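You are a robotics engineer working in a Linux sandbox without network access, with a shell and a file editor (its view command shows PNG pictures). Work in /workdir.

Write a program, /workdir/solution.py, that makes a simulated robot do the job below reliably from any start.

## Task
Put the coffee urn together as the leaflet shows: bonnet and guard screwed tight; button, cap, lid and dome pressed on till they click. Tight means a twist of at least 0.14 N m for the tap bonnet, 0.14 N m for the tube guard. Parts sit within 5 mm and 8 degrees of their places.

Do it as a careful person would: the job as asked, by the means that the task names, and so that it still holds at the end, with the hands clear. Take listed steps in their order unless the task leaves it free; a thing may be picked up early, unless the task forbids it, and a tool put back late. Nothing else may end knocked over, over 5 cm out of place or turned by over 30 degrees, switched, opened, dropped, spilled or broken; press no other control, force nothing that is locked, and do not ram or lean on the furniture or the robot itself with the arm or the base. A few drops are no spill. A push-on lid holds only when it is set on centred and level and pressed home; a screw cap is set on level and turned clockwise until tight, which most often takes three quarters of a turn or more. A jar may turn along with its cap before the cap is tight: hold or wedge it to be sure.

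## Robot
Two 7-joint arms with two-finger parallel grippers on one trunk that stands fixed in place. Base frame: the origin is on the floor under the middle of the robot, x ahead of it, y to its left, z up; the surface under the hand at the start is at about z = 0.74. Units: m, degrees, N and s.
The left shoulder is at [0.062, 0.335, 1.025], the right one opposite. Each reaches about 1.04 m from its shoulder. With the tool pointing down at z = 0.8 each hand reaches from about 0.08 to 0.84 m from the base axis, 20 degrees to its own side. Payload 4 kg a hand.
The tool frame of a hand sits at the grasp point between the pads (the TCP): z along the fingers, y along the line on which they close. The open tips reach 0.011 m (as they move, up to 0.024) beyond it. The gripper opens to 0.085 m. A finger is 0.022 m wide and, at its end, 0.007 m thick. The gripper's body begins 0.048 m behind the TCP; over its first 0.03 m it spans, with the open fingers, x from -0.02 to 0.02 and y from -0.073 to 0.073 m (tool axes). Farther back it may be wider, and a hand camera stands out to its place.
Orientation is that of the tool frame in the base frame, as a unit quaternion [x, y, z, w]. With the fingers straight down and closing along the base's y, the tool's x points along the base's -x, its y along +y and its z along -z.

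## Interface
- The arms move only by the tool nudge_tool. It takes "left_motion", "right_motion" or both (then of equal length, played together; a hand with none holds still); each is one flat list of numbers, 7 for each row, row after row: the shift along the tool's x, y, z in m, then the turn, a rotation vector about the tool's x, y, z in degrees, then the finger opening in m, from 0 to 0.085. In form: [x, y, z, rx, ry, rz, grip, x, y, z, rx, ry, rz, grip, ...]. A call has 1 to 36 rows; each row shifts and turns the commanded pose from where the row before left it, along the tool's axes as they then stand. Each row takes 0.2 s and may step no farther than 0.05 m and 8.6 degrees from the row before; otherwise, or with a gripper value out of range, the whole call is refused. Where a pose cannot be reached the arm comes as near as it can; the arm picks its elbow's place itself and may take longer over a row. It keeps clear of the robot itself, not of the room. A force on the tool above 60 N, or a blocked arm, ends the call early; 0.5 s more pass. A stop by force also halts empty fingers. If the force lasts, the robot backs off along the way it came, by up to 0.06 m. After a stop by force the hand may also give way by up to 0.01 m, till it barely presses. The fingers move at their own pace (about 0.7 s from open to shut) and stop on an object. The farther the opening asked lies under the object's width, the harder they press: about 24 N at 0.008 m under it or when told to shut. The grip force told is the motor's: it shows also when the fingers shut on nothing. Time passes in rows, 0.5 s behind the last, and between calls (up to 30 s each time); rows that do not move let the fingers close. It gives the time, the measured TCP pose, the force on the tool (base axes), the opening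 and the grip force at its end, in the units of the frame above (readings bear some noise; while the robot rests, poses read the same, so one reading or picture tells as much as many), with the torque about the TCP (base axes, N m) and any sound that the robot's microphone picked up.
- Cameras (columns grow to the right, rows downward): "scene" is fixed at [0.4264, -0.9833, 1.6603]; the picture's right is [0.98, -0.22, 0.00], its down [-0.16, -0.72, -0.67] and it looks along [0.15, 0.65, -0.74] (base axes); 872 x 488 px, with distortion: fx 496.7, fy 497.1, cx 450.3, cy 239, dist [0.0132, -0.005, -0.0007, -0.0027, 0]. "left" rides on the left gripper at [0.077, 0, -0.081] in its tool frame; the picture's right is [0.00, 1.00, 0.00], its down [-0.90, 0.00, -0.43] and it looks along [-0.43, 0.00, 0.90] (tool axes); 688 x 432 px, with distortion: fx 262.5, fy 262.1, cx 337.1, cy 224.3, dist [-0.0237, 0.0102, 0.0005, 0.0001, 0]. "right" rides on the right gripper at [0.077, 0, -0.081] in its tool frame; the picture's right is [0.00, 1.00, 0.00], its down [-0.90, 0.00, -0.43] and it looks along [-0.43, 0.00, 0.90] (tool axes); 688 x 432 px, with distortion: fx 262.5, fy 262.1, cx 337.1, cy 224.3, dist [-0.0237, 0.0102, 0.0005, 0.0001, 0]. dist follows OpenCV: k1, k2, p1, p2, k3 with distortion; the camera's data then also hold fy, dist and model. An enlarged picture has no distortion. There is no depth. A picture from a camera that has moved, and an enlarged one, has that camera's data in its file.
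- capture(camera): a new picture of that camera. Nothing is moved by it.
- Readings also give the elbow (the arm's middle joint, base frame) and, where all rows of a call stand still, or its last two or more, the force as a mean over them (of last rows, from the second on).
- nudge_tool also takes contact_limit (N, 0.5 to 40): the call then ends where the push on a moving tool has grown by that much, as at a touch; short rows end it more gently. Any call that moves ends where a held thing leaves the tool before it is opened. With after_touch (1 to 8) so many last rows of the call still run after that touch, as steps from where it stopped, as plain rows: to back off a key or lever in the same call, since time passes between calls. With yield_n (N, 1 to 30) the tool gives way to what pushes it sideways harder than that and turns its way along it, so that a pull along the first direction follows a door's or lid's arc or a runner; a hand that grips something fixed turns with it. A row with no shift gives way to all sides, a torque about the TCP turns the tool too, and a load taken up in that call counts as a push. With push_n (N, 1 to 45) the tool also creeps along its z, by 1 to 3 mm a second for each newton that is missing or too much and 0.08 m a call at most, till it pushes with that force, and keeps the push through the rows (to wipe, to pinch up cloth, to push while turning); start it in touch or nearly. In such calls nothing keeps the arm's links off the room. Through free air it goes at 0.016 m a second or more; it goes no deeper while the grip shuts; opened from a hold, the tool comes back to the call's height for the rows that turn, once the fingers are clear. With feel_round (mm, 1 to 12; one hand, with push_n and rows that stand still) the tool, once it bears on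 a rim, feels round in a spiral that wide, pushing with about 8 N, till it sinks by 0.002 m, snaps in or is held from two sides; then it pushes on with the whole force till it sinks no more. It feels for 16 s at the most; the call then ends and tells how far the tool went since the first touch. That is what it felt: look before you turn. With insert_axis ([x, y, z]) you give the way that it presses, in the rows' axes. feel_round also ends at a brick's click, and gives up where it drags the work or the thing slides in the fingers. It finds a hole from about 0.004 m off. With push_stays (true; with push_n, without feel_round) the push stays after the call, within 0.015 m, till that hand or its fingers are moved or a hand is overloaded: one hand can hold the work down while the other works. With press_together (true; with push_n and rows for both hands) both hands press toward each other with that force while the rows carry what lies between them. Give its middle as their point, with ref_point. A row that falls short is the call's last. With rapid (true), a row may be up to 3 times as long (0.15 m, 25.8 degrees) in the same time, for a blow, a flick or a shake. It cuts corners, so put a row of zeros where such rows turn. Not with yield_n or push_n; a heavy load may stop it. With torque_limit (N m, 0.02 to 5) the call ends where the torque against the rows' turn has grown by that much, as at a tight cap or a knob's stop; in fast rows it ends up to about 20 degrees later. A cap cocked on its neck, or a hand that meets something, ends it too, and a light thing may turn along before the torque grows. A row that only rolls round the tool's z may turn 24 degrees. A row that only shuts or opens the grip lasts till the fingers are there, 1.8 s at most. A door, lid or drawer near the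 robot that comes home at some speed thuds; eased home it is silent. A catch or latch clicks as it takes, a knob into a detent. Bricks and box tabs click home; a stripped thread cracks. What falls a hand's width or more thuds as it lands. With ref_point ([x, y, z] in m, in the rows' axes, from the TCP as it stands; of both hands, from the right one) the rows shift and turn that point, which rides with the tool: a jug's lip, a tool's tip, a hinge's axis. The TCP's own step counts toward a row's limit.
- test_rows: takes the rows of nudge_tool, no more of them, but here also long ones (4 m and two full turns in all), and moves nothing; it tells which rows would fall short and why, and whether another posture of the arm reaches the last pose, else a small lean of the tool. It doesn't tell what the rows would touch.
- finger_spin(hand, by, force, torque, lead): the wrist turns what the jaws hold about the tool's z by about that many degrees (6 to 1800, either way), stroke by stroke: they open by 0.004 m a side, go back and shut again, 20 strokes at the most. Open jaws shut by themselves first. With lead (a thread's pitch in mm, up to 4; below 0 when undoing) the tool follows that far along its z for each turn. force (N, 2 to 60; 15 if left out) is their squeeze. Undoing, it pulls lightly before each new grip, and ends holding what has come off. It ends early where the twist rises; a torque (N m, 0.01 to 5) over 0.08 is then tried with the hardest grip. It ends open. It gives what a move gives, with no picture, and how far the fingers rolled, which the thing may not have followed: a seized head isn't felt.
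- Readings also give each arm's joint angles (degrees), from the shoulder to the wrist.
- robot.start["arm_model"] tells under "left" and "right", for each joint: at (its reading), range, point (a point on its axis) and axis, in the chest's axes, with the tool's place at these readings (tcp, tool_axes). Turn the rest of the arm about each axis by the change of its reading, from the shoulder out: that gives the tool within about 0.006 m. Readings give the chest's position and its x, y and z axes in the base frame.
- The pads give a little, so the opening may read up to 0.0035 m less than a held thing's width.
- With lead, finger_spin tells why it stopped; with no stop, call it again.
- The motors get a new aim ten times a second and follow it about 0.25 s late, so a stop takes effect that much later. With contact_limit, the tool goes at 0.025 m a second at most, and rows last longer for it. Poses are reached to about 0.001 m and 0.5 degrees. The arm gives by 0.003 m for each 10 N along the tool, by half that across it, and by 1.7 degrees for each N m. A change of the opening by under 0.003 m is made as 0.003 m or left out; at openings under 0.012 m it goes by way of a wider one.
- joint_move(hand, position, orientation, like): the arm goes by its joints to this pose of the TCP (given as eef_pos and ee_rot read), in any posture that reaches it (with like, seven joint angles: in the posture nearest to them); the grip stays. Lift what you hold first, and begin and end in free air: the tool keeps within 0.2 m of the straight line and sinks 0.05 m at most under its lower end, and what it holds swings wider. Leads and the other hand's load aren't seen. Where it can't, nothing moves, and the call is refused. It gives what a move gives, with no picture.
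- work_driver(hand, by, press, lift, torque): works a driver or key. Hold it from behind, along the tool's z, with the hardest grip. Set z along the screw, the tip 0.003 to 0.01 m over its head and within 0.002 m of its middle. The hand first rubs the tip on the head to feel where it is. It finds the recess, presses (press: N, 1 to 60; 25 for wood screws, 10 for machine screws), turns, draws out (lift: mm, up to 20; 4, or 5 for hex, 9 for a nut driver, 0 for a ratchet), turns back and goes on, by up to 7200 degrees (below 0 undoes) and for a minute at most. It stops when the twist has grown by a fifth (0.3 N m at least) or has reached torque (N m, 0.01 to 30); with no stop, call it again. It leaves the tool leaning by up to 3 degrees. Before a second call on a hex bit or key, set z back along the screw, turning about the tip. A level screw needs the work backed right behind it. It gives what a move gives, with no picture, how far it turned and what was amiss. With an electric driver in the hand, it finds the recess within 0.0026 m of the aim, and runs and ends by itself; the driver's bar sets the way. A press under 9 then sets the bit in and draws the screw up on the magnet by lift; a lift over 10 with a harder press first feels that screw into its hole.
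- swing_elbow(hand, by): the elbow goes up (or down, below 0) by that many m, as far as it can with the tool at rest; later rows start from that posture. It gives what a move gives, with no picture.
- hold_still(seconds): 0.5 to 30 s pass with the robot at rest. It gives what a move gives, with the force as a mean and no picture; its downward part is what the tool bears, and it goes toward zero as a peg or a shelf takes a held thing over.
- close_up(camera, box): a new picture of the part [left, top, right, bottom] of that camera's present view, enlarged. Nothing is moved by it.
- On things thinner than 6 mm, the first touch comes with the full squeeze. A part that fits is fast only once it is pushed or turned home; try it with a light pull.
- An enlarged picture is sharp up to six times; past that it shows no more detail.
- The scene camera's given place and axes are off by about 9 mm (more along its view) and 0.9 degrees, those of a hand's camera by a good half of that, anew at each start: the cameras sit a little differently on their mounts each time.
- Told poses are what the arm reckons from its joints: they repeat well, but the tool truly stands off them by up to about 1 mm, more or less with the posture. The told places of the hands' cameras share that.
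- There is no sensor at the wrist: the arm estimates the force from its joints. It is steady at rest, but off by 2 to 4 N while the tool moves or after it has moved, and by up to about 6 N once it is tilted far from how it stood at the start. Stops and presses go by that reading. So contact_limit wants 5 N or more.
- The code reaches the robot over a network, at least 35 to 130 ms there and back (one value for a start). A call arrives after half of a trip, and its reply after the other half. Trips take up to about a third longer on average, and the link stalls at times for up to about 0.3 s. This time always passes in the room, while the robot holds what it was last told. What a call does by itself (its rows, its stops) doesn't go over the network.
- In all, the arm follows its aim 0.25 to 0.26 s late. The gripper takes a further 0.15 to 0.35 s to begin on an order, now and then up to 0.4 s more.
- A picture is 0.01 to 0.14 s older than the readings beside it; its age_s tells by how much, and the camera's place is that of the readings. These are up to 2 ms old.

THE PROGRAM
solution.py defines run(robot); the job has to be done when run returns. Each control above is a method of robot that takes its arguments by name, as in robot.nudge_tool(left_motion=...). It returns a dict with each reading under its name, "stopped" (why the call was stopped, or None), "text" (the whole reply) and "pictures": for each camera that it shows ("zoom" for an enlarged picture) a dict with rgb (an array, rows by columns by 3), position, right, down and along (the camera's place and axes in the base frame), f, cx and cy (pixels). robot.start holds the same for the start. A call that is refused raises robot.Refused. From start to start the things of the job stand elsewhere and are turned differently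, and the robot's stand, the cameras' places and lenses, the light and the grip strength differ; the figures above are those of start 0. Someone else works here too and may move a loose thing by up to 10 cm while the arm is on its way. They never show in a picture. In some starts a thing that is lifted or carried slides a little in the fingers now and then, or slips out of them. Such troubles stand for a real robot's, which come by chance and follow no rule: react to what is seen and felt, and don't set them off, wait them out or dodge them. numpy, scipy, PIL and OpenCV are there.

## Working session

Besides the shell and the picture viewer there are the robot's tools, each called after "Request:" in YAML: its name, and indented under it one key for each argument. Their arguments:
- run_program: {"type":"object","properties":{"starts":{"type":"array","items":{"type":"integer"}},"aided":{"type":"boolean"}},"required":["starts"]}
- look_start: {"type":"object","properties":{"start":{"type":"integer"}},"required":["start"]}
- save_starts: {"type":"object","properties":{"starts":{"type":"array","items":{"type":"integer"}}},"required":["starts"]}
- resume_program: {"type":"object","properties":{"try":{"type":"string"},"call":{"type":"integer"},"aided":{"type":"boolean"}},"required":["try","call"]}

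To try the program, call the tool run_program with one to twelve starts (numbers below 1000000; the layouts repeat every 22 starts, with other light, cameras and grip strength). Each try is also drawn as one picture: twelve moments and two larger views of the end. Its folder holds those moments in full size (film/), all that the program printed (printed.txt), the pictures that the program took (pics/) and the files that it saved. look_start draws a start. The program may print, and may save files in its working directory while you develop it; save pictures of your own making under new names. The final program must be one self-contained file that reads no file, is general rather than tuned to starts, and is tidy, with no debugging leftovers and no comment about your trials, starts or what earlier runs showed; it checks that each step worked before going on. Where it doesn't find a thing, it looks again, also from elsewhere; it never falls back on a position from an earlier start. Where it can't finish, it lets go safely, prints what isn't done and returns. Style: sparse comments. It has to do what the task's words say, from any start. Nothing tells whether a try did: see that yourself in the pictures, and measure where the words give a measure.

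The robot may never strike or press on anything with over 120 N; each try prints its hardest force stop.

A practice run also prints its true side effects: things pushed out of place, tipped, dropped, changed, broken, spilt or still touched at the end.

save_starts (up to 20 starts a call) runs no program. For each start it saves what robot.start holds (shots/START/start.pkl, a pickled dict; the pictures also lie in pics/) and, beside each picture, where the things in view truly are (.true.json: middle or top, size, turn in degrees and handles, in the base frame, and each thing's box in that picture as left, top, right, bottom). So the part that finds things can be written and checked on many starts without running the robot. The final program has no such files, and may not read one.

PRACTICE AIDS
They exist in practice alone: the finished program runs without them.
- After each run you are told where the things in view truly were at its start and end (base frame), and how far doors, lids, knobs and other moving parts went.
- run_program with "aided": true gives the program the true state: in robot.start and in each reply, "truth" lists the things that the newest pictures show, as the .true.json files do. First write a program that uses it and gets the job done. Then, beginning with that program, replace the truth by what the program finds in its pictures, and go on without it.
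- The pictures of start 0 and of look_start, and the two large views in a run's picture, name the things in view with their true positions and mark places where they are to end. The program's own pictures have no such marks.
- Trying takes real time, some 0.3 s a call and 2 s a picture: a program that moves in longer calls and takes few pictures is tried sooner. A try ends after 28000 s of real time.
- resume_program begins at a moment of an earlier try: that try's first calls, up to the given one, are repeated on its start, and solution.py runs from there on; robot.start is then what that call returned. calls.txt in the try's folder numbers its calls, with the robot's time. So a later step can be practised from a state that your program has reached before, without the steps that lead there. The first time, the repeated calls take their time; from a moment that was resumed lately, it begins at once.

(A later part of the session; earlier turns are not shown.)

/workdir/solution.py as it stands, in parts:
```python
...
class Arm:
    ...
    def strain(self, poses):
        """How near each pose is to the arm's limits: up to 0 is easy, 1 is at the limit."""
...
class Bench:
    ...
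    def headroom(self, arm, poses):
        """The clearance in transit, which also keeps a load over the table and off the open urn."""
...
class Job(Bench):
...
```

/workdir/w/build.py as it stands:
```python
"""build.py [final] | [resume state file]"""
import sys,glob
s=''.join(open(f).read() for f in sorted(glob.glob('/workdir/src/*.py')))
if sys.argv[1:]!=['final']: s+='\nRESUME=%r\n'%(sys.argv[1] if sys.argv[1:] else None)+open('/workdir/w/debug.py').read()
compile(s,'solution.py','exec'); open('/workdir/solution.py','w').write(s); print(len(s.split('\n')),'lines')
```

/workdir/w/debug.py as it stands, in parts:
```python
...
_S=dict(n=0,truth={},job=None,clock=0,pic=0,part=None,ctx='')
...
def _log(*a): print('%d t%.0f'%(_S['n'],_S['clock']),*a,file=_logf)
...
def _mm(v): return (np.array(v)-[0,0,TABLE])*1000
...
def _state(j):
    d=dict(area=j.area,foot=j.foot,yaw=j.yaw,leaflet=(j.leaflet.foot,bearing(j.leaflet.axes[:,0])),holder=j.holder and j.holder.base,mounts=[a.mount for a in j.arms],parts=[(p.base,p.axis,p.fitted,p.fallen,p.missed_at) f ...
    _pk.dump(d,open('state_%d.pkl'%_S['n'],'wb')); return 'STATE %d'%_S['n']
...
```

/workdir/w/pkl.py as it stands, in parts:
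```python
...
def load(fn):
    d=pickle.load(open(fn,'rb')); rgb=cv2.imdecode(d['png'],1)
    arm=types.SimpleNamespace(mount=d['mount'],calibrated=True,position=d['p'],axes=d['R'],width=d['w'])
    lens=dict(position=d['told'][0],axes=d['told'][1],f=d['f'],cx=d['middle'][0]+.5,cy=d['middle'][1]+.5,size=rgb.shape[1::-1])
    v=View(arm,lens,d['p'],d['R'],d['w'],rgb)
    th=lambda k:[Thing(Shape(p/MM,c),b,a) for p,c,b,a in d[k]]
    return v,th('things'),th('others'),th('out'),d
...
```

Request:
run_program:
  starts: [20,21,90,91,92,93,94,95]

```text
start 20: the program ran to its end; ended at 884 s after 550 calls; force stops 0; side effects: none; picture: runs/037_start20/film.png
truly, at the start (base frame, m): urn body middle [0.535, -0.114, 0.842], turned -175.0 degrees; tap plunger middle [0.533, -0.384, 0.765], turned -122.0 degrees; sight tube middle [0.734, -0.322, 0.787], turned -91.0 degrees; pump stem middle [0.616, -0.372, 0.804], turned -19.0 degrees; spacer sleeve middle [0.625, -0.303, 0.75], turned -161.0 degrees; coffee basket middle [0.749, 0.154, 0.76], turned -49.0 degrees; spreader plate middle [0.741, 0.344, 0.749], turned 82.0 degrees; tap bonnet middle [0.676, -0.292, 0.747], turned 88.0 degrees; tap button middle [0.437, -0.372, 0.749], turned -177.0 degrees; tube guard middle [0.501, -0.307, 0.752], turned 1.0 degrees; guard cap middle [0.599, -0.431, 0.747], turned 11.0 degrees; urn lid middle [0.537, 0.322, 0.76], turned 62.0 degrees; lid dome middle [0.707, -0.111, 0.754], turned 106.0 degrees; tube holder middle [0.734, -0.322, 0.751], turned -91.0 degrees
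truly, at the end (base frame, m): urn body middle [0.532, -0.11, 0.842], turned -179.0 degrees; tap plunger middle [0.53, 0.008, 0.843], turned -69.0 degrees; pump stem middle [0.533, -0.163, 0.872], turned 4.0 degrees; coffee basket middle [0.534, -0.164, 0.901], turned -167.0 degrees; tap bonnet middle [0.53, 0.008, 0.843], turned 138.0 degrees; tap button middle [0.53, 0.008, 0.867], turned -136.0 degrees; tube guard middle [0.531, -0.052, 0.88], turned 104.0 degrees; guard cap middle [0.531, -0.052, 0.924], turned 98.0 degrees; urn lid middle [0.534, -0.164, 0.958], turned 90.0 degrees; lid dome middle [0.534, -0.164, 0.983], turned 107.0 degrees
Trying again: the left hand finds no free way.
Trying again: the hand has no room to fit the guard.
The urn is together.

start 21: the program ran to its end; ended at 914 s after 543 calls; force stops 0; side effects: none; picture: runs/037_start21/film.png
truly, at the start (base frame, m): urn body middle [0.601, -0.058, 0.842], turned -93.0 degrees; tap plunger middle [0.478, 0.112, 0.765], turned -136.0 degrees; sight tube middle [0.636, -0.287, 0.787], turned -95.0 degrees; pump stem middle [0.638, -0.42, 0.804], turned -113.0 degrees; spacer sleeve middle [0.658, -0.217, 0.75], turned 137.0 degrees; coffee basket middle [0.725, 0.174, 0.76], turned 3.0 degrees; spreader plate middle [0.749, 0.365, 0.749], turned 26.0 degrees; tap bonnet middle [0.387, -0.489, 0.747], turned 48.0 degrees; tap button middle [0.539, -0.228, 0.749], turned 89.0 degrees; tube guard middle [0.386, -0.143, 0.752], turned 34.0 degrees; guard cap middle [0.58, -0.494, 0.747], turned 169.0 degrees; urn lid middle [0.475, 0.28, 0.76], turned 123.0 degrees; lid dome middle [0.594, 0.088, 0.754], turned -52.0 degrees; tube holder middle [0.636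, -0.287, 0.751], turned -95.0 degrees
truly, at the end (base frame, m): urn body middle [0.599, -0.058, 0.842], turned -94.0 degrees; tap plunger middle [0.481, -0.049, 0.843], turned -151.0 degrees; sight tube middle [0.541, -0.054, 0.878], turned -99.0 degrees; pump stem middle [0.652, -0.062, 0.872], turned -35.0 degrees; spacer sleeve middle [0.653, -0.063, 0.871], turned 120.0 degrees; coffee basket middle [0.653, -0.062, 0.901], turned -58.0 degrees; spreader plate middle [0.652, -0.062, 0.93], turned -56.0 degrees; tap bonnet middle [0.48, -0.049, 0.843], turned 107.0 degrees; tap button middle [0.481, -0.049, 0.867], turned 111.0 degrees; tube guard middle [0.54, -0.054, 0.88], turned 1.0 degrees; guard cap middle [0.54, -0.054, 0.924], turned -142.0 degrees; urn lid middle [0.652, -0.062, 0.958], turned 20.0 degrees; lid dome middle [0.652, -0.062, 0.983], turned -21.0 degrees; tube holder middle [0.636, -0.287, 0.751], turned -95.0 degrees
The urn is together.

start 90: the program ran to its end; ended at 824 s after 524 calls; force stops 0; side effects: none; picture: runs/037_start90/film.png
truly, at the start (base frame, m): urn body middle [0.595, -0.092, 0.842], turned -81.0 degrees; tap plunger middle [0.506, -0.265, 0.765], turned -104.0 degrees; sight tube middle [0.602, -0.303, 0.787], turned -81.0 degrees; pump stem middle [0.449, -0.518, 0.804], turned 118.0 degrees; spacer sleeve middle [0.388, -0.155, 0.75], turned -118.0 degrees; coffee basket middle [0.649, 0.12, 0.76], turned 5.0 degrees; spreader plate middle [0.675, 0.386, 0.749], turned -153.0 degrees; tap bonnet middle [0.576, -0.375, 0.747], turned -142.0 degrees; tap button middle [0.401, -0.307, 0.749], turned 23.0 degrees; tube guard middle [0.541, 0.111, 0.752], turned 88.0 degrees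; guard cap middle [0.596, -0.436, 0.747], turned 119.0 degrees; urn lid middle [0.472, 0.396, 0.76], turned -68.0 degrees; lid dome middle [0.381, 0.036, 0.754], turned -62.0 degrees; tube holder middle [0.602, -0.303, 0.751], turned -81.0 degrees
truly, at the end (base frame, m): urn body middle [0.593, -0.095, 0.842], turned -82.0 degrees; tap plunger middle [0.476, -0.111, 0.843], turned -71.0 degrees; sight tube middle [0.535, -0.103, 0.878], turned -73.0 degrees; spacer sleeve middle [0.646, -0.086, 0.871], turned -43.0 degrees; coffee basket middle [0.647, -0.087, 0.901], turned 50.0 degrees; spreader plate middle [0.646, -0.087, 0.93], turned -134.0 degrees; tap bonnet middle [0.476, -0.111, 0.843], turned -107.0 degrees; tap button middle [0.476, -0.111, 0.867], turned 76.0 degrees; tube guard middle [0.535, -0.103, 0.88], turned 34.0 degrees; guard cap middle [0.535, -0.103, 0.924], turned 156.0 degrees; urn lid middle [0.646, -0.087, 0.958], turned 172.0 degrees; lid dome middle [0.646, -0.087, 0.983], turned 1.0 degrees; tube holder middle [0.602, -0.303, 0.751], turned -81.0 degrees
The urn is together.

start 91: the program ran to its end; ended at 811 s after 522 calls; force stops 0; side effects: none; picture: runs/037_start91/film.png
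truly, at the start (base frame, m): urn body middle [0.532, -0.239, 0.842], turned -85.0 degrees; tap plunger middle [0.659, -0.46, 0.765], turned 127.0 degrees; sight tube middle [0.539, -0.494, 0.787], turned -59.0 degrees; pump stem middle [0.679, -0.396, 0.804], turned 102.0 degrees; spacer sleeve middle [0.477, -0.499, 0.75], turned 100.0 degrees; coffee basket middle [0.656, -0.034, 0.76], turned 91.0 degrees; spreader plate middle [0.77, 0.191, 0.749], turned 168.0 degrees; tap bonnet middle [0.403, -0.579, 0.747], turned 156.0 degrees; tap button middle [0.545, -0.574, 0.749], turned -117.0 degrees; tube guard middle [0.402, -0.441, 0.752], turned -111.0 degrees; guard cap middle [0.465, -0.612, 0.747], turned 54.0 degrees; urn lid middle [0.452, 0.139, 0.76], turned -125.0 degrees; lid dome middle [0.431, -0.051, 0.754], turned -57.0 degrees; tube holder middle [0.539, -0.494, 0.751], turned -59.0 degrees
truly, at the end (base frame, m): urn body middle [0.529, -0.239, 0.842], turned -85.0 degrees; tap plunger middle [0.411, -0.248, 0.843], turned -131.0 degrees; sight tube middle [0.471, -0.243, 0.878], turned -29.0 degrees; spacer sleeve middle [0.582, -0.235, 0.871], turned 129.0 degrees; coffee basket middle [0.582, -0.235, 0.901], turned 78.0 degrees; spreader plate middle [0.581, -0.235, 0.93], turned 156.0 degrees; tap bonnet middle [0.411, -0.248, 0.843], turned -126.0 degrees; tap button middle [0.411, -0.248, 0.867], turned -77.0 degrees; tube guard middle [0.471, -0.244, 0.88], turned 119.0 degrees; guard cap middle [0.471, -0.244, 0.924], turned 101.0 degrees; urn lid middle [0.582, -0.235, 0.958], turned 178.0 degrees; lid dome middle [0.582, -0.235, 0.983], turned -84.0 degrees; tube holder middle [0.539, -0.494, 0.751], turned -59.0 degrees
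The urn is together.

start 92: the program ran to its end; ended at 970 s after 621 calls; force stops 0; side effects: none; picture: runs/037_start92/film.png
truly, at the start (base frame, m): urn body middle [0.58, -0.05, 0.842], turned -90.0 degrees; tap plunger middle [0.389, 0.062, 0.765], turned -100.0 degrees; sight tube middle [0.668, -0.364, 0.787], turned -68.0 degrees; pump stem middle [0.565, -0.242, 0.804], turned 37.0 degrees; spacer sleeve middle [0.461, -0.388, 0.75], turned 93.0 degrees; coffee basket middle [0.738, 0.172, 0.76], turned 107.0 degrees; spreader plate middle [0.63, 0.359, 0.749], turned 82.0 degrees; tap bonnet middle [0.672, -0.258, 0.747], turned -95.0 degrees; tap button middle [0.455, -0.207, 0.749], turned 115.0 degrees; tube guard middle [0.54, -0.488, 0.752], turned -64.0 degrees; guard cap middle [0.542, -0.355, 0.747], turned -140.0 degrees; urn lid middle [0.472, 0.292, 0.76], turned 177.0 degrees; lid dome middle [0.387, -0.094, 0.754], turned -17.0 degrees; tube holder middle [0.668, -0.364, 0.751], turned -68.0 degrees
truly, at the end (base frame, m): urn body middle [0.577, -0.051, 0.842], turned -89.0 degrees; tap plunger middle [0.458, -0.053, 0.843], turned -114.0 degrees; sight tube middle [0.518, -0.051, 0.878], turned -63.0 degrees; pump stem middle [0.631, -0.05, 0.872], turned 82.0 degrees; spacer sleeve middle [0.63, -0.049, 0.871], turned 30.0 degrees; coffee basket middle [0.63, -0.049, 0.901], turned 78.0 degrees; spreader plate middle [0.63, -0.05, 0.93], turned 25.0 degrees; tap bonnet middle [0.458, -0.052, 0.843], turned -67.0 degrees; tap button middle [0.458, -0.053, 0.867], turned 149.0 degrees; tube guard middle [0.518, -0.052, 0.88], turned 136.0 degrees; guard cap middle [0.518, -0.052, 0.924], turned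 -105.0 degrees; urn lid middle [0.63, -0.05, 0.958], turned 72.0 degrees; lid dome middle [0.63, -0.05, 0.983], turned -73.0 degrees; tube holder middle [0.668, -0.364, 0.751], turned -68.0 degrees
Trying again: the basket slipped out of the fingers.
Trying again: the spreader slipped out of the fingers.
Trying again: the spreader is not where it was.
The urn is together.

start 93: the program ran to its end; ended at 886 s after 556 calls; force stops 0; side effects: none; picture: runs/037_start93/film.png
truly, at the start (base frame, m): urn body middle [0.62, -0.09, 0.842], turned 94.0 degrees; tap plunger middle [0.542, -0.329, 0.765], turned 26.0 degrees; sight tube middle [0.542, -0.409, 0.787], turned -93.0 degrees; pump stem middle [0.406, -0.103, 0.804], turned -109.0 degrees; spacer sleeve middle [0.684, -0.4, 0.75], turned 133.0 degrees; coffee basket middle [0.63, 0.135, 0.76], turned -122.0 degrees; spreader plate middle [0.666, 0.332, 0.749], turned 14.0 degrees; tap bonnet middle [0.475, -0.258, 0.747], turned 10.0 degrees; tap button middle [0.681, -0.477, 0.749], turned 141.0 degrees; tube guard middle [0.646, -0.344, 0.752], turned -95.0 degrees; guard cap middle [0.416, -0.196, 0.747], turned -68.0 degrees; urn lid middle [0.414, 0.317, 0.76], turned 141.0 degrees; lid dome middle [0.435, 0.057, 0.754], turned -10.0 degrees; tube holder middle [0.542, -0.409, 0.751], turned -93.0 degrees
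truly, at the end (base frame, m): urn body middle [0.624, -0.087, 0.842], turned 94.0 degrees; tap plunger middle [0.743, -0.078, 0.843], turned -26.0 degrees; sight tube middle [0.683, -0.083, 0.878], turned -138.0 degrees; pump stem middle [0.571, -0.091, 0.872], turned -134.0 degrees; coffee basket middle [0.57, -0.091, 0.901], turned -106.0 degrees; spreader plate middle [0.57, -0.091, 0.93], turned -63.0 degrees; tap bonnet middle [0.743, -0.078, 0.843], turned -85.0 degrees; tap button middle [0.743, -0.078, 0.867], turned -111.0 degrees; tube guard middle [0.683, -0.083, 0.88], turned 5.0 degrees; guard cap middle [0.683, -0.083, 0.924], turned -172.0 degrees; urn lid middle [0.571, -0.091, 0.958], turned -148.0 degrees; lid dome middle [0.571, -0.091, 0.983], turned -31.0 degrees; tube holder middle [0.542, -0.409, 0.751], turned -93.0 degrees
Trying again: the guard is not where it was.
Trying again: the sleeve slipped out of the fingers.
The urn is together.

start 94: the program ran to its end; ended at 906 s after 547 calls; force stops 0; side effects: none; picture: runs/037_start94/film.png
truly, at the start (base frame, m): urn body middle [0.62, -0.262, 0.842], turned -96.0 degrees; tap plunger middle [0.493, -0.434, 0.765], turned -37.0 degrees; sight tube middle [0.683, -0.552, 0.787], turned -106.0 degrees; pump stem middle [0.441, -0.387, 0.804], turned 98.0 degrees; spacer sleeve middle [0.412, -0.288, 0.75], turned 168.0 degrees; coffee basket middle [0.612, -0.031, 0.76], turned -78.0 degrees; spreader plate middle [0.635, 0.173, 0.749], turned -52.0 degrees; tap bonnet middle [0.644, -0.624, 0.747], turned -172.0 degrees; tap button middle [0.728, -0.481, 0.749], turned -160.0 degrees; tube guard middle [0.49, -0.677, 0.752], turned 124.0 degrees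; guard cap middle [0.567, -0.527, 0.747], turned -72.0 degrees; urn lid middle [0.455, 0.187, 0.76], turned 86.0 degrees; lid dome middle [0.377, -0.069, 0.754], turned -177.0 degrees; tube holder middle [0.683, -0.552, 0.751], turned -106.0 degrees
truly, at the end (base frame, m): urn body middle [0.618, -0.263, 0.842], turned -96.0 degrees; tap plunger middle [0.5, -0.25, 0.843], turned 10.0 degrees; sight tube middle [0.559, -0.257, 0.878], turned -93.0 degrees; pump stem middle [0.67, -0.27, 0.872], turned 37.0 degrees; spacer sleeve middle [0.67, -0.27, 0.871], turned 97.0 degrees; coffee basket middle [0.67, -0.269, 0.901], turned -106.0 degrees; spreader plate middle [0.67, -0.269, 0.93], turned -87.0 degrees; tap bonnet middle [0.5, -0.25, 0.843], turned -115.0 degrees; tap button middle [0.5, -0.25, 0.867], turned 179.0 degrees; tube guard middle [0.559, -0.256, 0.88], turned 178.0 degrees; guard cap middle [0.559, -0.256, 0.924], turned -43.0 degrees; urn lid middle [0.671, -0.269, 0.958], turned 40.0 degrees; lid dome middle [0.671, -0.269, 0.983], turned 40.0 degrees
Trying again: the guard is not where it was.
The urn is together.

start 95: the program ran to its end; ended at 793 s after 509 calls; force stops 0; side effects: none; picture: runs/037_start95/film.png
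truly, at the start (base frame, m): urn body middle [0.691, -0.149, 0.842], turned -93.0 degrees; tap plunger middle [0.578, -0.415, 0.765], turned 136.0 degrees; sight tube middle [0.605, -0.497, 0.787], turned -55.0 degrees; pump stem middle [0.504, -0.196, 0.804], turned -146.0 degrees; spacer sleeve middle [0.687, -0.341, 0.75], turned 5.0 degrees; coffee basket middle [0.748, 0.088, 0.76], turned -114.0 degrees; spreader plate middle [0.742, 0.275, 0.749], turned 47.0 degrees; tap bonnet middle [0.493, -0.377, 0.747], turned -151.0 degrees; tap button middle [0.444, -0.216, 0.749], turned 87.0 degrees; tube guard middle [0.451, -0.503, 0.752], turned 20.0 degrees; guard cap middle [0.696, -0.437, 0.747], turned -154.0 degrees; urn lid middle [0.495, 0.234, 0.76], turned -85.0 degrees; lid dome middle [0.623, 0.013, 0.754], turned 101.0 degrees; tube holder middle [0.605, -0.497, 0.751], turned -55.0 degrees
truly, at the end (base frame, m): urn body middle [0.689, -0.15, 0.842], turned -93.0 degrees; tap plunger middle [0.57, -0.143, 0.843], turned 179.0 degrees; sight tube middle [0.631, -0.146, 0.878], turned -35.0 degrees; pump stem middle [0.742, -0.152, 0.872], turned -88.0 degrees; spacer sleeve middle [0.743, -0.153, 0.871], turned -39.0 degrees; coffee basket middle [0.742, -0.152, 0.901], turned -131.0 degrees; spreader plate middle [0.742, -0.153, 0.93], turned -141.0 degrees; tap bonnet middle [0.57, -0.143, 0.843], turned -103.0 degrees; tap button middle [0.57, -0.143, 0.867], turned 121.0 degrees; tube guard middle [0.63, -0.146, 0.88], turned 122.0 degrees; guard cap middle [0.63, -0.146, 0.924], turned -124.0 degrees; urn lid middle [0.742, -0.153, 0.958], turned -152.0 degrees; lid dome middle [0.742, -0.153, 0.983], turned 129.0 degrees; tube holder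 middle [0.605, -0.497, 0.751], turned -55.0 degrees
The urn is together.
```

View /workdir/runs/037_start20/film.png

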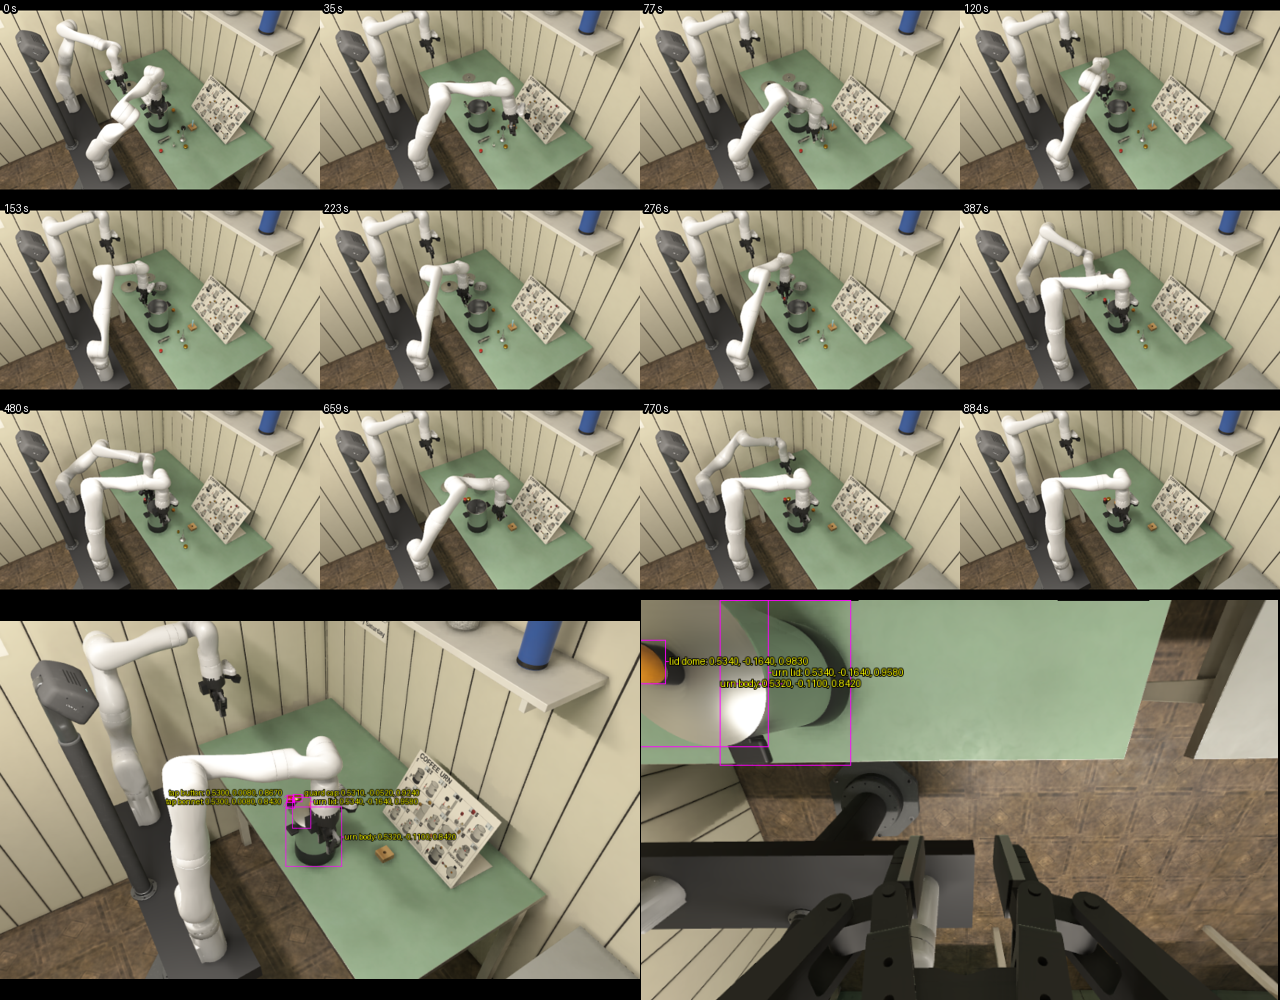

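```bash
cd /workdir && ls runs/037_start20 runs/037_start20/film; ls runs/037_start20/pics | wc -l; ls runs/037_start20/pics | grep zoom | grep png | tr '\n' ' '; head -5 runs/037_start20/calls.txt | cut -c1-250; cat runs/037_start20/pics/$(ls runs/037_start20/pics | grep zoom | grep json | sed -n 20p) | head -c 600
```

```text
runs/037_start20:
calls.txt
film
film.png
pics
printed.txt
solution.py

runs/037_start20/film:
00_0s.png
01_35s.png
02_77s.png
03_120s.png
04_153s.png
05_223s.png
06_276s.png
07_387s.png
08_480s.png
09_659s.png
10_770s.png
11_884s.png
150
003_zoom.png 004_zoom.png 014_zoom.png 018_zoom.png 020_zoom.png 025_zoom.png 031_zoom.png 035_zoom.png 037_zoom.png 041_zoom.png 046_zoom.png 058_zoom.png 059_zoom.png 067_zoom.png 073_zoom.png 086_zoom.png 087_zoom.png 100_zoom.png 104_zoom.png 166_zoom.png 168_zoom.png 172_zoom.png 183_zoom.png 184_zoom.png 197_zoom.png 201_zoom.png 209_zoom.png 210_zoom.png 220_zoom.png 228_zoom.png 242_zoom.png 252_zoom.png 267_zoom.png 275_zoom.png 283_zoom.png 284_zoom.png 307_zoom.png 310_zoom.png 366_zoom.png 368_zoom.png 374_zoom.png 387_zoom.png 388_zoom.png 405_zoom.png 408_zoom.png 417_zoom.png 418_zoom.png 428_zoom.png 432_zoom.png 442_zoom.png 443_zoom.png 457_zoom.png 461_zoom.png 472_zoom.png 485_zoom.png 494_zoom.png 495_zoom.png 509_zoom.png 513_zoom.png 522_zoom.png 523_zoom.png 532_zoom.png 535_zoom.png 544_zoom.png 545_zoom.png 566_zoom.png 572_zoom.png 583_zoom.png 584_zoom.png 599_zoom.png 1 0.1 s capture
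2 0.1 s capture
3 0.2 s close_up
4 0.2 s close_up
5 2.2 s nudge_tool
{"position": [0.5092, 0.0799, 0.9759], "right": [0.974, 0.2268, 0.0034], "down": [0.2033, -0.8798, 0.4296], "along": [0.1004, -0.4178, -0.903], "f": 1042.0, "cx": 333.2, "cy": 168.6, "age_s": 0.034}
```

```bash
cd /workdir && cat > w/sheet.py <<'E'
import sys,glob,cv2,numpy as np,os
run=sys.argv[1]; a,b=(int(x) for x in sys.argv[2:4]); cols=int(sys.argv[4]) if len(sys.argv)>4 else 8
fs=[f for f in sorted(glob.glob(f'/workdir/runs/{run}/pics/*_zoom.png')) if a<=int(os.path.basename(f)[:3])<=b]
W=1600//cols; H=W*432//688
ims=[]
for f in fs:
    im=cv2.resize(cv2.imread(f),(W,H),interpolation=cv2.INTER_AREA); cv2.putText(im,os.path.basename(f)[:3],(2,14),0,0.5,(0,255,255),1); ims.append(im)
ims+=[np.zeros((H,W,3),np.uint8)]*(-len(ims)%cols)
cv2.imwrite('/workdir/w/m1.png',np.vstack([np.hstack(ims[i:i+cols]) for i in range(0,len(ims),cols)]))
E
python3 w/sheet.py 037_start20 41 999 8
```

```text
(no output)
```

View /workdir/w/m1.png

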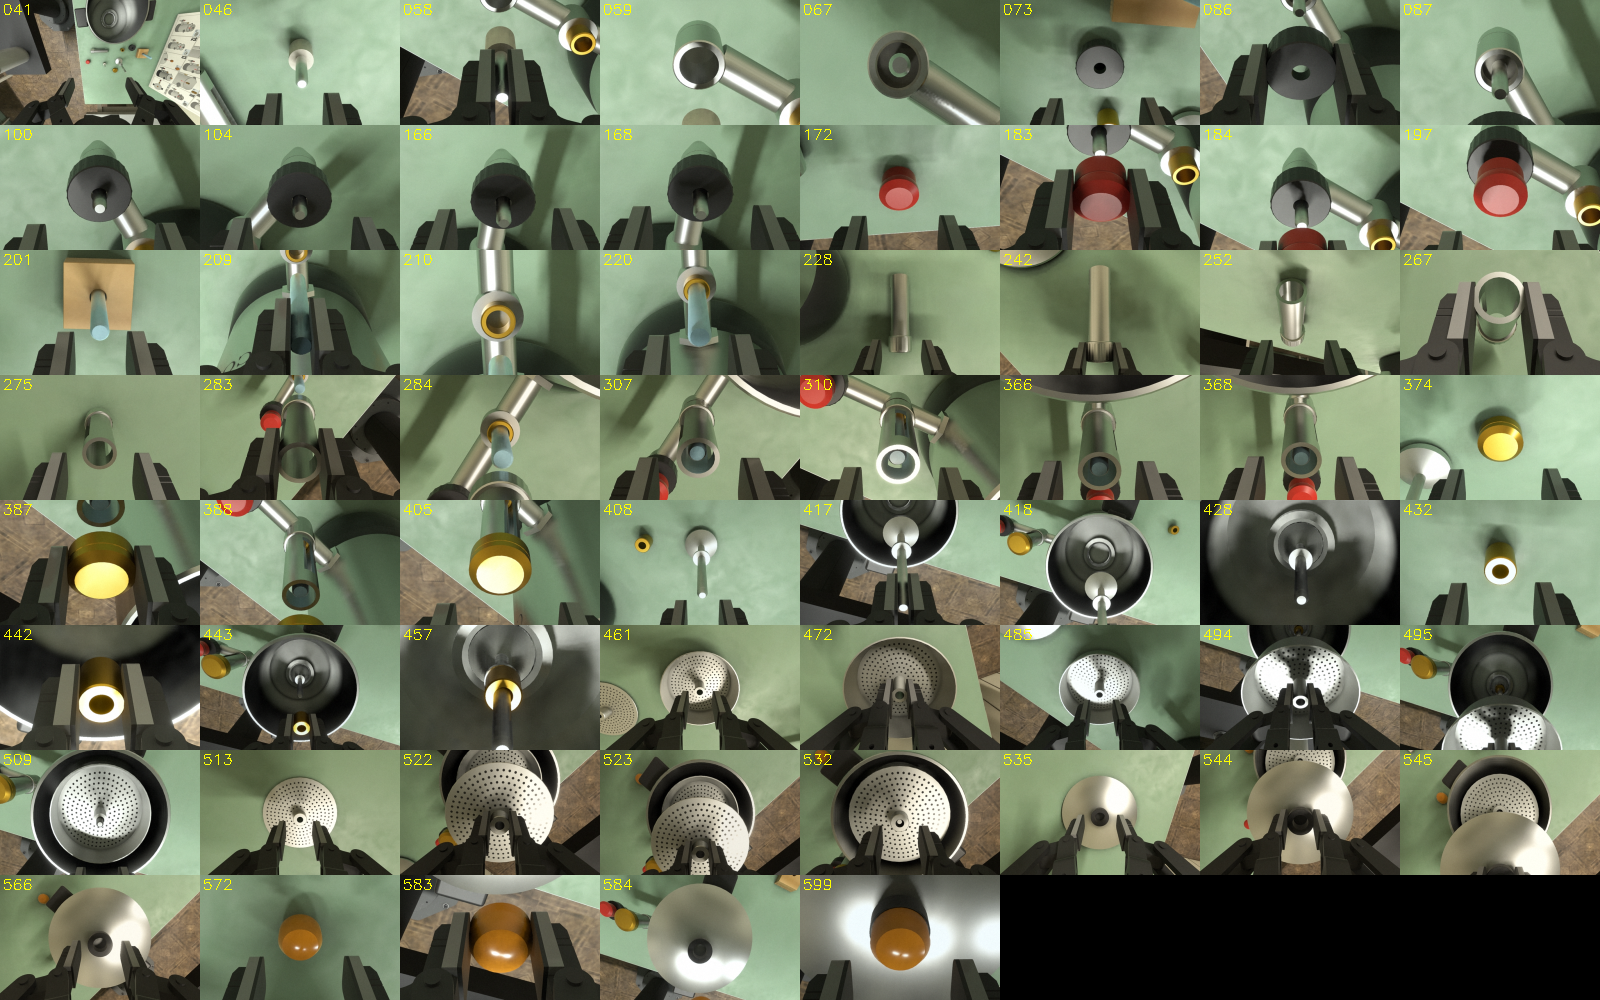

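```bash
cd /workdir && cat > w/exp_route.py <<'E'


_route=Job.route
def _rt(self,arm,goal):
    t0=_time.process_time()
    try: return _route(self,arm,goal)
    except Setback:
        ends=np.array([arm.pose,goal]); _log('ROUTEFAIL',arm.side,_mm(ends[0,:3]),ends[0,3:],_mm(goal[:3]),goal[3:],'strain',np.round(arm.strain(ends)*100),'room',self.headroom(arm,ends)*1000,'cpu',_time.process_time()-t0)
        _state(self); _pk.dump(dict(side=arm.side,pose=arm.pose,goal=goal,opening=arm.opening,width=arm.width,part=arm.part and arm.part.name,load=arm.load and (arm.load.base,arm.load.axis)),open('route_%d.pkl'%_S['n'],'wb'))
        raise
Job.route=_rt
E
python3 w/build.py && cat w/exp_route.py >> solution.py
```

```text
1828 lines
```

Request:
run_program:
  starts: [20,42,64,86,43,65]
  aided: true

```text
start 20: the program ran to its end; ended at 1026 s after 651 calls; force stops 0; side effects: none; picture: runs/038_start20/film.png
truly, at the start (base frame, m): urn body middle [0.535, -0.114, 0.842], turned -175.0 degrees; tap plunger middle [0.533, -0.384, 0.765], turned -122.0 degrees; sight tube middle [0.734, -0.322, 0.787], turned -91.0 degrees; pump stem middle [0.616, -0.372, 0.804], turned -19.0 degrees; spacer sleeve middle [0.625, -0.303, 0.75], turned -161.0 degrees; coffee basket middle [0.749, 0.154, 0.76], turned -49.0 degrees; spreader plate middle [0.741, 0.344, 0.749], turned 82.0 degrees; tap bonnet middle [0.676, -0.292, 0.747], turned 88.0 degrees; tap button middle [0.437, -0.372, 0.749], turned -177.0 degrees; tube guard middle [0.501, -0.307, 0.752], turned 1.0 degrees; guard cap middle [0.599, -0.431, 0.747], turned 11.0 degrees; urn lid middle [0.537, 0.322, 0.76], turned 62.0 degrees; lid dome middle [0.707, -0.111, 0.754], turned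 106.0 degrees; tube holder middle [0.734, -0.322, 0.751], turned -91.0 degrees
truly, at the end (base frame, m): urn body middle [0.533, -0.11, 0.842], turned -177.0 degrees; tap plunger middle [0.528, 0.009, 0.843], turned -69.0 degrees; pump stem middle [0.535, -0.163, 0.872], turned 5.0 degrees; coffee basket middle [0.536, -0.163, 0.901], turned -157.0 degrees; tap bonnet middle [0.527, 0.009, 0.843], turned 152.0 degrees; tap button middle [0.528, 0.009, 0.867], turned -134.0 degrees; tube guard middle [0.53, -0.051, 0.88], turned 62.0 degrees; guard cap middle [0.53, -0.051, 0.924], turned 94.0 degrees; urn lid middle [0.536, -0.163, 0.958], turned -25.0 degrees; lid dome middle [0.503, -0.059, 0.754], turned 153.0 degrees
Trying again: the sleeve slipped out of the fingers.
Trying again: the sleeve slipped out of the fingers.
Trying again: the lid slipped out of the fingers.
Trying again: the dome slipped out of the fingers.
Trying again: the right hand finds no place to look from.
Trying again: the right hand finds no place to look from.
Trying again: the right hand finds no place to look from.
Trying again: the right hand finds no place to look from.
Trying again: the left hand finds no place to look from.
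Trying again: the left hand finds no place to look from.
Trying again: the right hand finds no place to look from.
Trying again: the right hand finds no place to look from.
Trying again: the left hand finds no place to look from.
Trying again: the left hand finds no place to look from.
Trying again: the left hand finds no place to look from.
Stopping: the dome could not be fitted.
Not done: dome.
calls 651, robot time 1026, cpu 100, mem 384 MB

start 42: the program ran to its end; ended at 1578 s after 879 calls; force stops 0; side effects: none; picture: runs/038_start42/film.png
truly, at the start (base frame, m): urn body middle [0.535, -0.114, 0.842], turned -175.0 degrees; tap plunger middle [0.533, -0.384, 0.765], turned -122.0 degrees; sight tube middle [0.734, -0.322, 0.787], turned -91.0 degrees; pump stem middle [0.616, -0.372, 0.804], turned -19.0 degrees; spacer sleeve middle [0.625, -0.303, 0.75], turned -161.0 degrees; coffee basket middle [0.749, 0.154, 0.76], turned -49.0 degrees; spreader plate middle [0.741, 0.344, 0.749], turned 82.0 degrees; tap bonnet middle [0.676, -0.292, 0.747], turned 88.0 degrees; tap button middle [0.437, -0.372, 0.749], turned -177.0 degrees; tube guard middle [0.501, -0.307, 0.752], turned 1.0 degrees; guard cap middle [0.599, -0.431, 0.747], turned 11.0 degrees; urn lid middle [0.537, 0.322, 0.76], turned 62.0 degrees; lid dome middle [0.707, -0.111, 0.754], turned 106.0 degrees; tube holder middle [0.734, -0.322, 0.751], turned -91.0 degrees
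truly, at the end (base frame, m): urn body middle [0.534, -0.111, 0.842], turned -175.0 degrees; tap plunger middle [0.524, 0.007, 0.843], turned -65.0 degrees; sight tube middle [0.51, 0.149, 0.745], turned -45.0 degrees; pump stem middle [0.616, -0.372, 0.804], turned -19.0 degrees; spacer sleeve middle [0.625, -0.303, 0.75], turned -161.0 degrees; coffee basket middle [0.749, 0.154, 0.76], turned -49.0 degrees; spreader plate middle [0.741, 0.344, 0.749], turned 82.0 degrees; tap button middle [0.524, 0.007, 0.867], turned -134.0 degrees; tube guard middle [0.501, -0.307, 0.752], turned 1.0 degrees; guard cap middle [0.599, -0.431, 0.747], turned 11.0 degrees; urn lid middle [0.537, 0.322, 0.76], turned 62.0 degrees; lid dome middle [0.707, -0.11, 0.754], turned 106.0 degrees
Trying again: the sight tube slipped out of the fingers.
Trying again: no grip on the sight tube is free.
Trying again: no grip on the sight tube is free.
Trying again: no grip on the sight tube is free.
Trying again: no grip on the sight tube is free.
Trying again: no grip on the sight tube is free.
Trying again: no grip on the sight tube is free.
Trying again: no grip on the sight tube is free.
Trying again: no grip on the sight tube is free.
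Trying again: no grip on the sight tube is free.
Trying again: no grip on the sight tube is free.
Stopping: the sight tube could not be fitted.
Not done: sight tube, guard, cap, stem, sleeve, basket, spreader, lid, dome.
calls 879, robot time 1578, cpu 236, mem 383 MB

start 64: the program ran to its end; ended at 902 s after 566 calls; force stops 0; side effects: none; picture: runs/038_start64/film.png
truly, at the start (base frame, m): urn body middle [0.535, -0.114, 0.842], turned -175.0 degrees; tap plunger middle [0.533, -0.384, 0.765], turned -122.0 degrees; sight tube middle [0.734, -0.322, 0.787], turned -91.0 degrees; pump stem middle [0.616, -0.372, 0.804], turned -19.0 degrees; spacer sleeve middle [0.625, -0.303, 0.75], turned -161.0 degrees; coffee basket middle [0.749, 0.154, 0.76], turned -49.0 degrees; spreader plate middle [0.741, 0.344, 0.749], turned 82.0 degrees; tap bonnet middle [0.676, -0.292, 0.747], turned 88.0 degrees; tap button middle [0.437, -0.372, 0.749], turned -177.0 degrees; tube guard middle [0.501, -0.307, 0.752], turned 1.0 degrees; guard cap middle [0.599, -0.431, 0.747], turned 11.0 degrees; urn lid middle [0.537, 0.322, 0.76], turned 62.0 degrees; lid dome middle [0.707, -0.111, 0.754], turned 106.0 degrees; tube holder middle [0.734, -0.322, 0.751], turned -91.0 degrees
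truly, at the end (base frame, m): urn body middle [0.533, -0.112, 0.842], turned -176.0 degrees; tap plunger middle [0.526, 0.007, 0.843], turned -66.0 degrees; sight tube middle [0.53, -0.054, 0.878], turned -1.0 degrees; pump stem middle [0.537, -0.165, 0.872], turned 4.0 degrees; coffee basket middle [0.538, -0.165, 0.901], turned -157.0 degrees; spreader plate middle [0.537, -0.166, 0.93], turned 34.0 degrees; tap button middle [0.526, 0.007, 0.867], turned -134.0 degrees; tube guard middle [0.53, -0.054, 0.88], turned 79.0 degrees; guard cap middle [0.53, -0.054, 0.924], turned 98.0 degrees; urn lid middle [0.537, -0.165, 0.958], turned -61.0 degrees; lid dome middle [0.537, -0.165, 0.983], turned 106.0 degrees
The urn is together.
calls 566, robot time 902, cpu 77, mem 383 MB

start 86: the program ran to its end; ended at 908 s after 554 calls; force stops 0; side effects: none; picture: runs/038_start86/film.png
truly, at the start (base frame, m): urn body middle [0.535, -0.114, 0.842], turned -175.0 degrees; tap plunger middle [0.533, -0.384, 0.765], turned -122.0 degrees; sight tube middle [0.734, -0.322, 0.787], turned -91.0 degrees; pump stem middle [0.616, -0.372, 0.804], turned -19.0 degrees; spacer sleeve middle [0.625, -0.303, 0.75], turned -161.0 degrees; coffee basket middle [0.749, 0.154, 0.76], turned -49.0 degrees; spreader plate middle [0.741, 0.344, 0.749], turned 82.0 degrees; tap bonnet middle [0.676, -0.292, 0.747], turned 88.0 degrees; tap button middle [0.437, -0.372, 0.749], turned -177.0 degrees; tube guard middle [0.501, -0.307, 0.752], turned 1.0 degrees; guard cap middle [0.599, -0.431, 0.747], turned 11.0 degrees; urn lid middle [0.537, 0.322, 0.76], turned 62.0 degrees; lid dome middle [0.707, -0.111, 0.754], turned 106.0 degrees
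truly, at the end (base frame, m): urn body middle [0.534, -0.109, 0.842], turned -175.0 degrees; tap plunger middle [0.525, 0.01, 0.843], turned -66.0 degrees; pump stem middle [0.538, -0.162, 0.872], turned 5.0 degrees; coffee basket middle [0.538, -0.162, 0.901], turned -157.0 degrees; spreader plate middle [0.538, -0.162, 0.93], turned 35.0 degrees; tap button middle [0.525, 0.01, 0.867], turned -132.0 degrees; tube guard middle [0.53, -0.051, 0.88], turned 67.0 degrees; urn lid middle [0.538, -0.162, 0.958], turned 89.0 degrees; lid dome middle [0.538, -0.162, 0.983], turned 106.0 degrees
The urn is together.
calls 554, robot time 908, cpu 78, mem 379 MB

start 43: the program ran to its end; ended at 940 s after 612 calls; force stops 0; side effects: none; picture: runs/038_start43/film.png
truly, at the start (base frame, m): urn body middle [0.601, -0.058, 0.842], turned -93.0 degrees; tap plunger middle [0.478, 0.112, 0.765], turned -136.0 degrees; sight tube middle [0.636, -0.287, 0.787], turned -95.0 degrees; pump stem middle [0.638, -0.42, 0.804], turned -113.0 degrees; spacer sleeve middle [0.658, -0.217, 0.75], turned 137.0 degrees; coffee basket middle [0.725, 0.174, 0.76], turned 3.0 degrees; spreader plate middle [0.749, 0.365, 0.749], turned 26.0 degrees; tap bonnet middle [0.387, -0.489, 0.747], turned 48.0 degrees; tap button middle [0.539, -0.228, 0.749], turned 89.0 degrees; tube guard middle [0.386, -0.143, 0.752], turned 34.0 degrees; guard cap middle [0.58, -0.494, 0.747], turned 169.0 degrees; urn lid middle [0.475, 0.28, 0.76], turned 123.0 degrees; lid dome middle [0.594, 0.088, 0.754], turned -52.0 degrees; tube holder middle [0.636, -0.287, 0.751], turned -95.0 degrees; leaflet middle [0.863, -0.384, 0.873], turned -90.0 degrees
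truly, at the end (base frame, m): urn body middle [0.599, -0.058, 0.842], turned -94.0 degrees; tap plunger middle [0.48, -0.05, 0.843], turned -151.0 degrees; sight tube middle [0.54, -0.054, 0.878], turned -99.0 degrees; pump stem middle [0.652, -0.061, 0.872], turned -34.0 degrees; spacer sleeve middle [0.652, -0.061, 0.871], turned 2.0 degrees; coffee basket middle [0.652, -0.062, 0.901], turned -60.0 degrees; spreader plate middle [0.652, -0.061, 0.93], turned -56.0 degrees; tap bonnet middle [0.48, -0.05, 0.843], turned 113.0 degrees; tap button middle [0.48, -0.05, 0.867], turned 110.0 degrees; tube guard middle [0.54, -0.054, 0.88], turned 16.0 degrees; guard cap middle [0.54, -0.054, 0.924], turned -142.0 degrees; urn lid middle [0.652, -0.061, 0.958], turned 167.0 degrees; lid dome middle [0.652, -0.061, 0.983], turned -21.0 degrees; tube holder middle [0.636, -0.287, 0.751], turned -95.0 degrees
Trying again: the lid slipped out of the fingers.
The urn is together.
calls 612, robot time 940, cpu 70, mem 383 MB

start 65: the program ran to its end; ended at 854 s after 529 calls; force stops 0; side effects: none; picture: runs/038_start65/film.png
truly, at the start (base frame, m): urn body middle [0.601, -0.058, 0.842], turned -93.0 degrees; tap plunger middle [0.478, 0.112, 0.765], turned -136.0 degrees; sight tube middle [0.636, -0.287, 0.787], turned -95.0 degrees; pump stem middle [0.638, -0.42, 0.804], turned -113.0 degrees; spacer sleeve middle [0.658, -0.217, 0.75], turned 137.0 degrees; coffee basket middle [0.725, 0.174, 0.76], turned 3.0 degrees; spreader plate middle [0.749, 0.365, 0.749], turned 26.0 degrees; tap bonnet middle [0.387, -0.489, 0.747], turned 48.0 degrees; tap button middle [0.539, -0.228, 0.749], turned 89.0 degrees; tube guard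 middle [0.386, -0.143, 0.752], turned 34.0 degrees; guard cap middle [0.58, -0.494, 0.747], turned 169.0 degrees; urn lid middle [0.475, 0.28, 0.76], turned 123.0 degrees; lid dome middle [0.594, 0.088, 0.754], turned -52.0 degrees; tube holder middle [0.636, -0.287, 0.751], turned -95.0 degrees
truly, at the end (base frame, m): urn body middle [0.596, -0.059, 0.842], turned -94.0 degrees; tap plunger middle [0.477, -0.051, 0.843], turned -152.0 degrees; sight tube middle [0.538, -0.055, 0.878], turned -100.0 degrees; spacer sleeve middle [0.649, -0.064, 0.871], turned 0.0 degrees; coffee basket middle [0.649, -0.063, 0.901], turned -59.0 degrees; spreader plate middle [0.65, -0.064, 0.93], turned -56.0 degrees; tap bonnet middle [0.478, -0.051, 0.843], turned 109.0 degrees; tap button middle [0.477, -0.051, 0.867], turned 180.0 degrees; tube guard middle [0.537, -0.055, 0.88], turned 16.0 degrees; guard cap middle [0.537, -0.055, 0.924], turned -142.0 degrees; urn lid middle [0.649, -0.063, 0.958], turned 171.0 degrees; lid dome middle [0.649, -0.063, 0.983], turned -21.0 degrees; tube holder middle [0.636, -0.287, 0.751], turned -95.0 degrees
Trying again: the button is not where it was.
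The urn is together.
calls 529, robot time 854, cpu 73, mem 383 MB
```

```bash
cd /workdir && L=runs/038_start20/log.txt; grep -n "ROUTEFAIL" runs/038_*/log.txt | cut -c1-250; n=$(grep -n "dome slipped" $L | cut -d: -f1); sed -n "$((n-8)),\$p" $L | grep -v "  fit \|    \. " | cut -c1-190 | head -90; grep STATE $L | tail -2 | cut -c1-80
```

```text
605 t953 > insert right dome 
608 t957 PRINT Trying again: the dome slipped out of the fingers.
608 t957 > search dome
647 t1004 < search err [-0.4  0.2  1.3] tilt 157.0/180 cpu4.7
647 t1004 > pick dome
647 t1004 > plan dome
647 t1004 < plan right [167.1 -40. ] [476. 120.  14.] [-0. 40.] cpu1.2
647 t1004 PRINT Trying again: the right hand finds no place to look from.
647 t1004 > pick dome
647 t1004 > plan dome
647 t1004 < plan right [167.1 -40. ] [476. 120.  14.] [-0. 40.] cpu1.1
647 t1004 PRINT Trying again: the right hand finds no place to look from.
647 t1004 > pick dome
647 t1004 > plan dome
647 t1004 < plan right [167.1 -40. ] [476. 120.  14.] [-0. 40.] cpu1.1
647 t1004 PRINT Trying again: the right hand finds no place to look from.
647 t1004 > pick dome
647 t1004 > plan dome
647 t1004 < plan right [167.1 -40. ] [476. 120.  14.] [-0. 40.] cpu1.1
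647 t1004 PRINT Trying again: the right hand finds no place to look from.
647 t1004 > pick dome
647 t1004 > plan dome
647 t1004 < plan left [-191.8  -40. ] [550. 306.  14.] [90. 40.] cpu1.1
647 t1004 PRINT Trying again: the left hand finds no place to look from.
647 t1004 > pick dome
647 t1004 > plan dome
647 t1004 < plan left [-191.8  -40. ] [480.1 110.1  14. ] [45. 40.] cpu1.1
647 t1004 PRINT Trying again: the left hand finds no place to look from.
647 t1004 > pick dome
647 t1004 > plan dome
647 t1004 < plan right [167.1 -40. ] [476. 120.  14.] [-0. 40.] cpu1.1
647 t1004 PRINT Trying again: the right hand finds no place to look from.
647 t1004 > pick dome
647 t1004 > plan dome
647 t1004 < plan right [167.1 -40. ] [ 530. -454.   14.] [90. 40.] cpu1.1
647 t1004 PRINT Trying again: the right hand finds no place to look from.
647 t1004 > pick dome
647 t1004 > plan dome
647 t1004 < plan left [-191.8  -40. ] [550. 334.  14.] [-90.  40.] cpu1.1
647 t1004 PRINT Trying again: the left hand finds no place to look from.
647 t1004 > pick dome
647 t1004 > plan dome
647 t1004 < plan left [-191.8  -40. ] [480.1 110.1  14. ] [45. 40.] cpu1.1
647 t1004 PRINT Trying again: the left hand finds no place to look from.
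647 t1004 > pick dome
647 t1004 > plan dome
647 t1004 < plan left [-191.8  -40. ] [550. 334.  14.] [-90.  40.] cpu1.1
647 t1004 PRINT Trying again: the left hand finds no place to look from.
647 t1004 PRINT Stopping: the dome could not be fitted.
651 t1026 PRINT Not done: dome.
533 t853 < install STATE 533 cpu2.5
596 t938 < install STATE 596 cpu5.2
```

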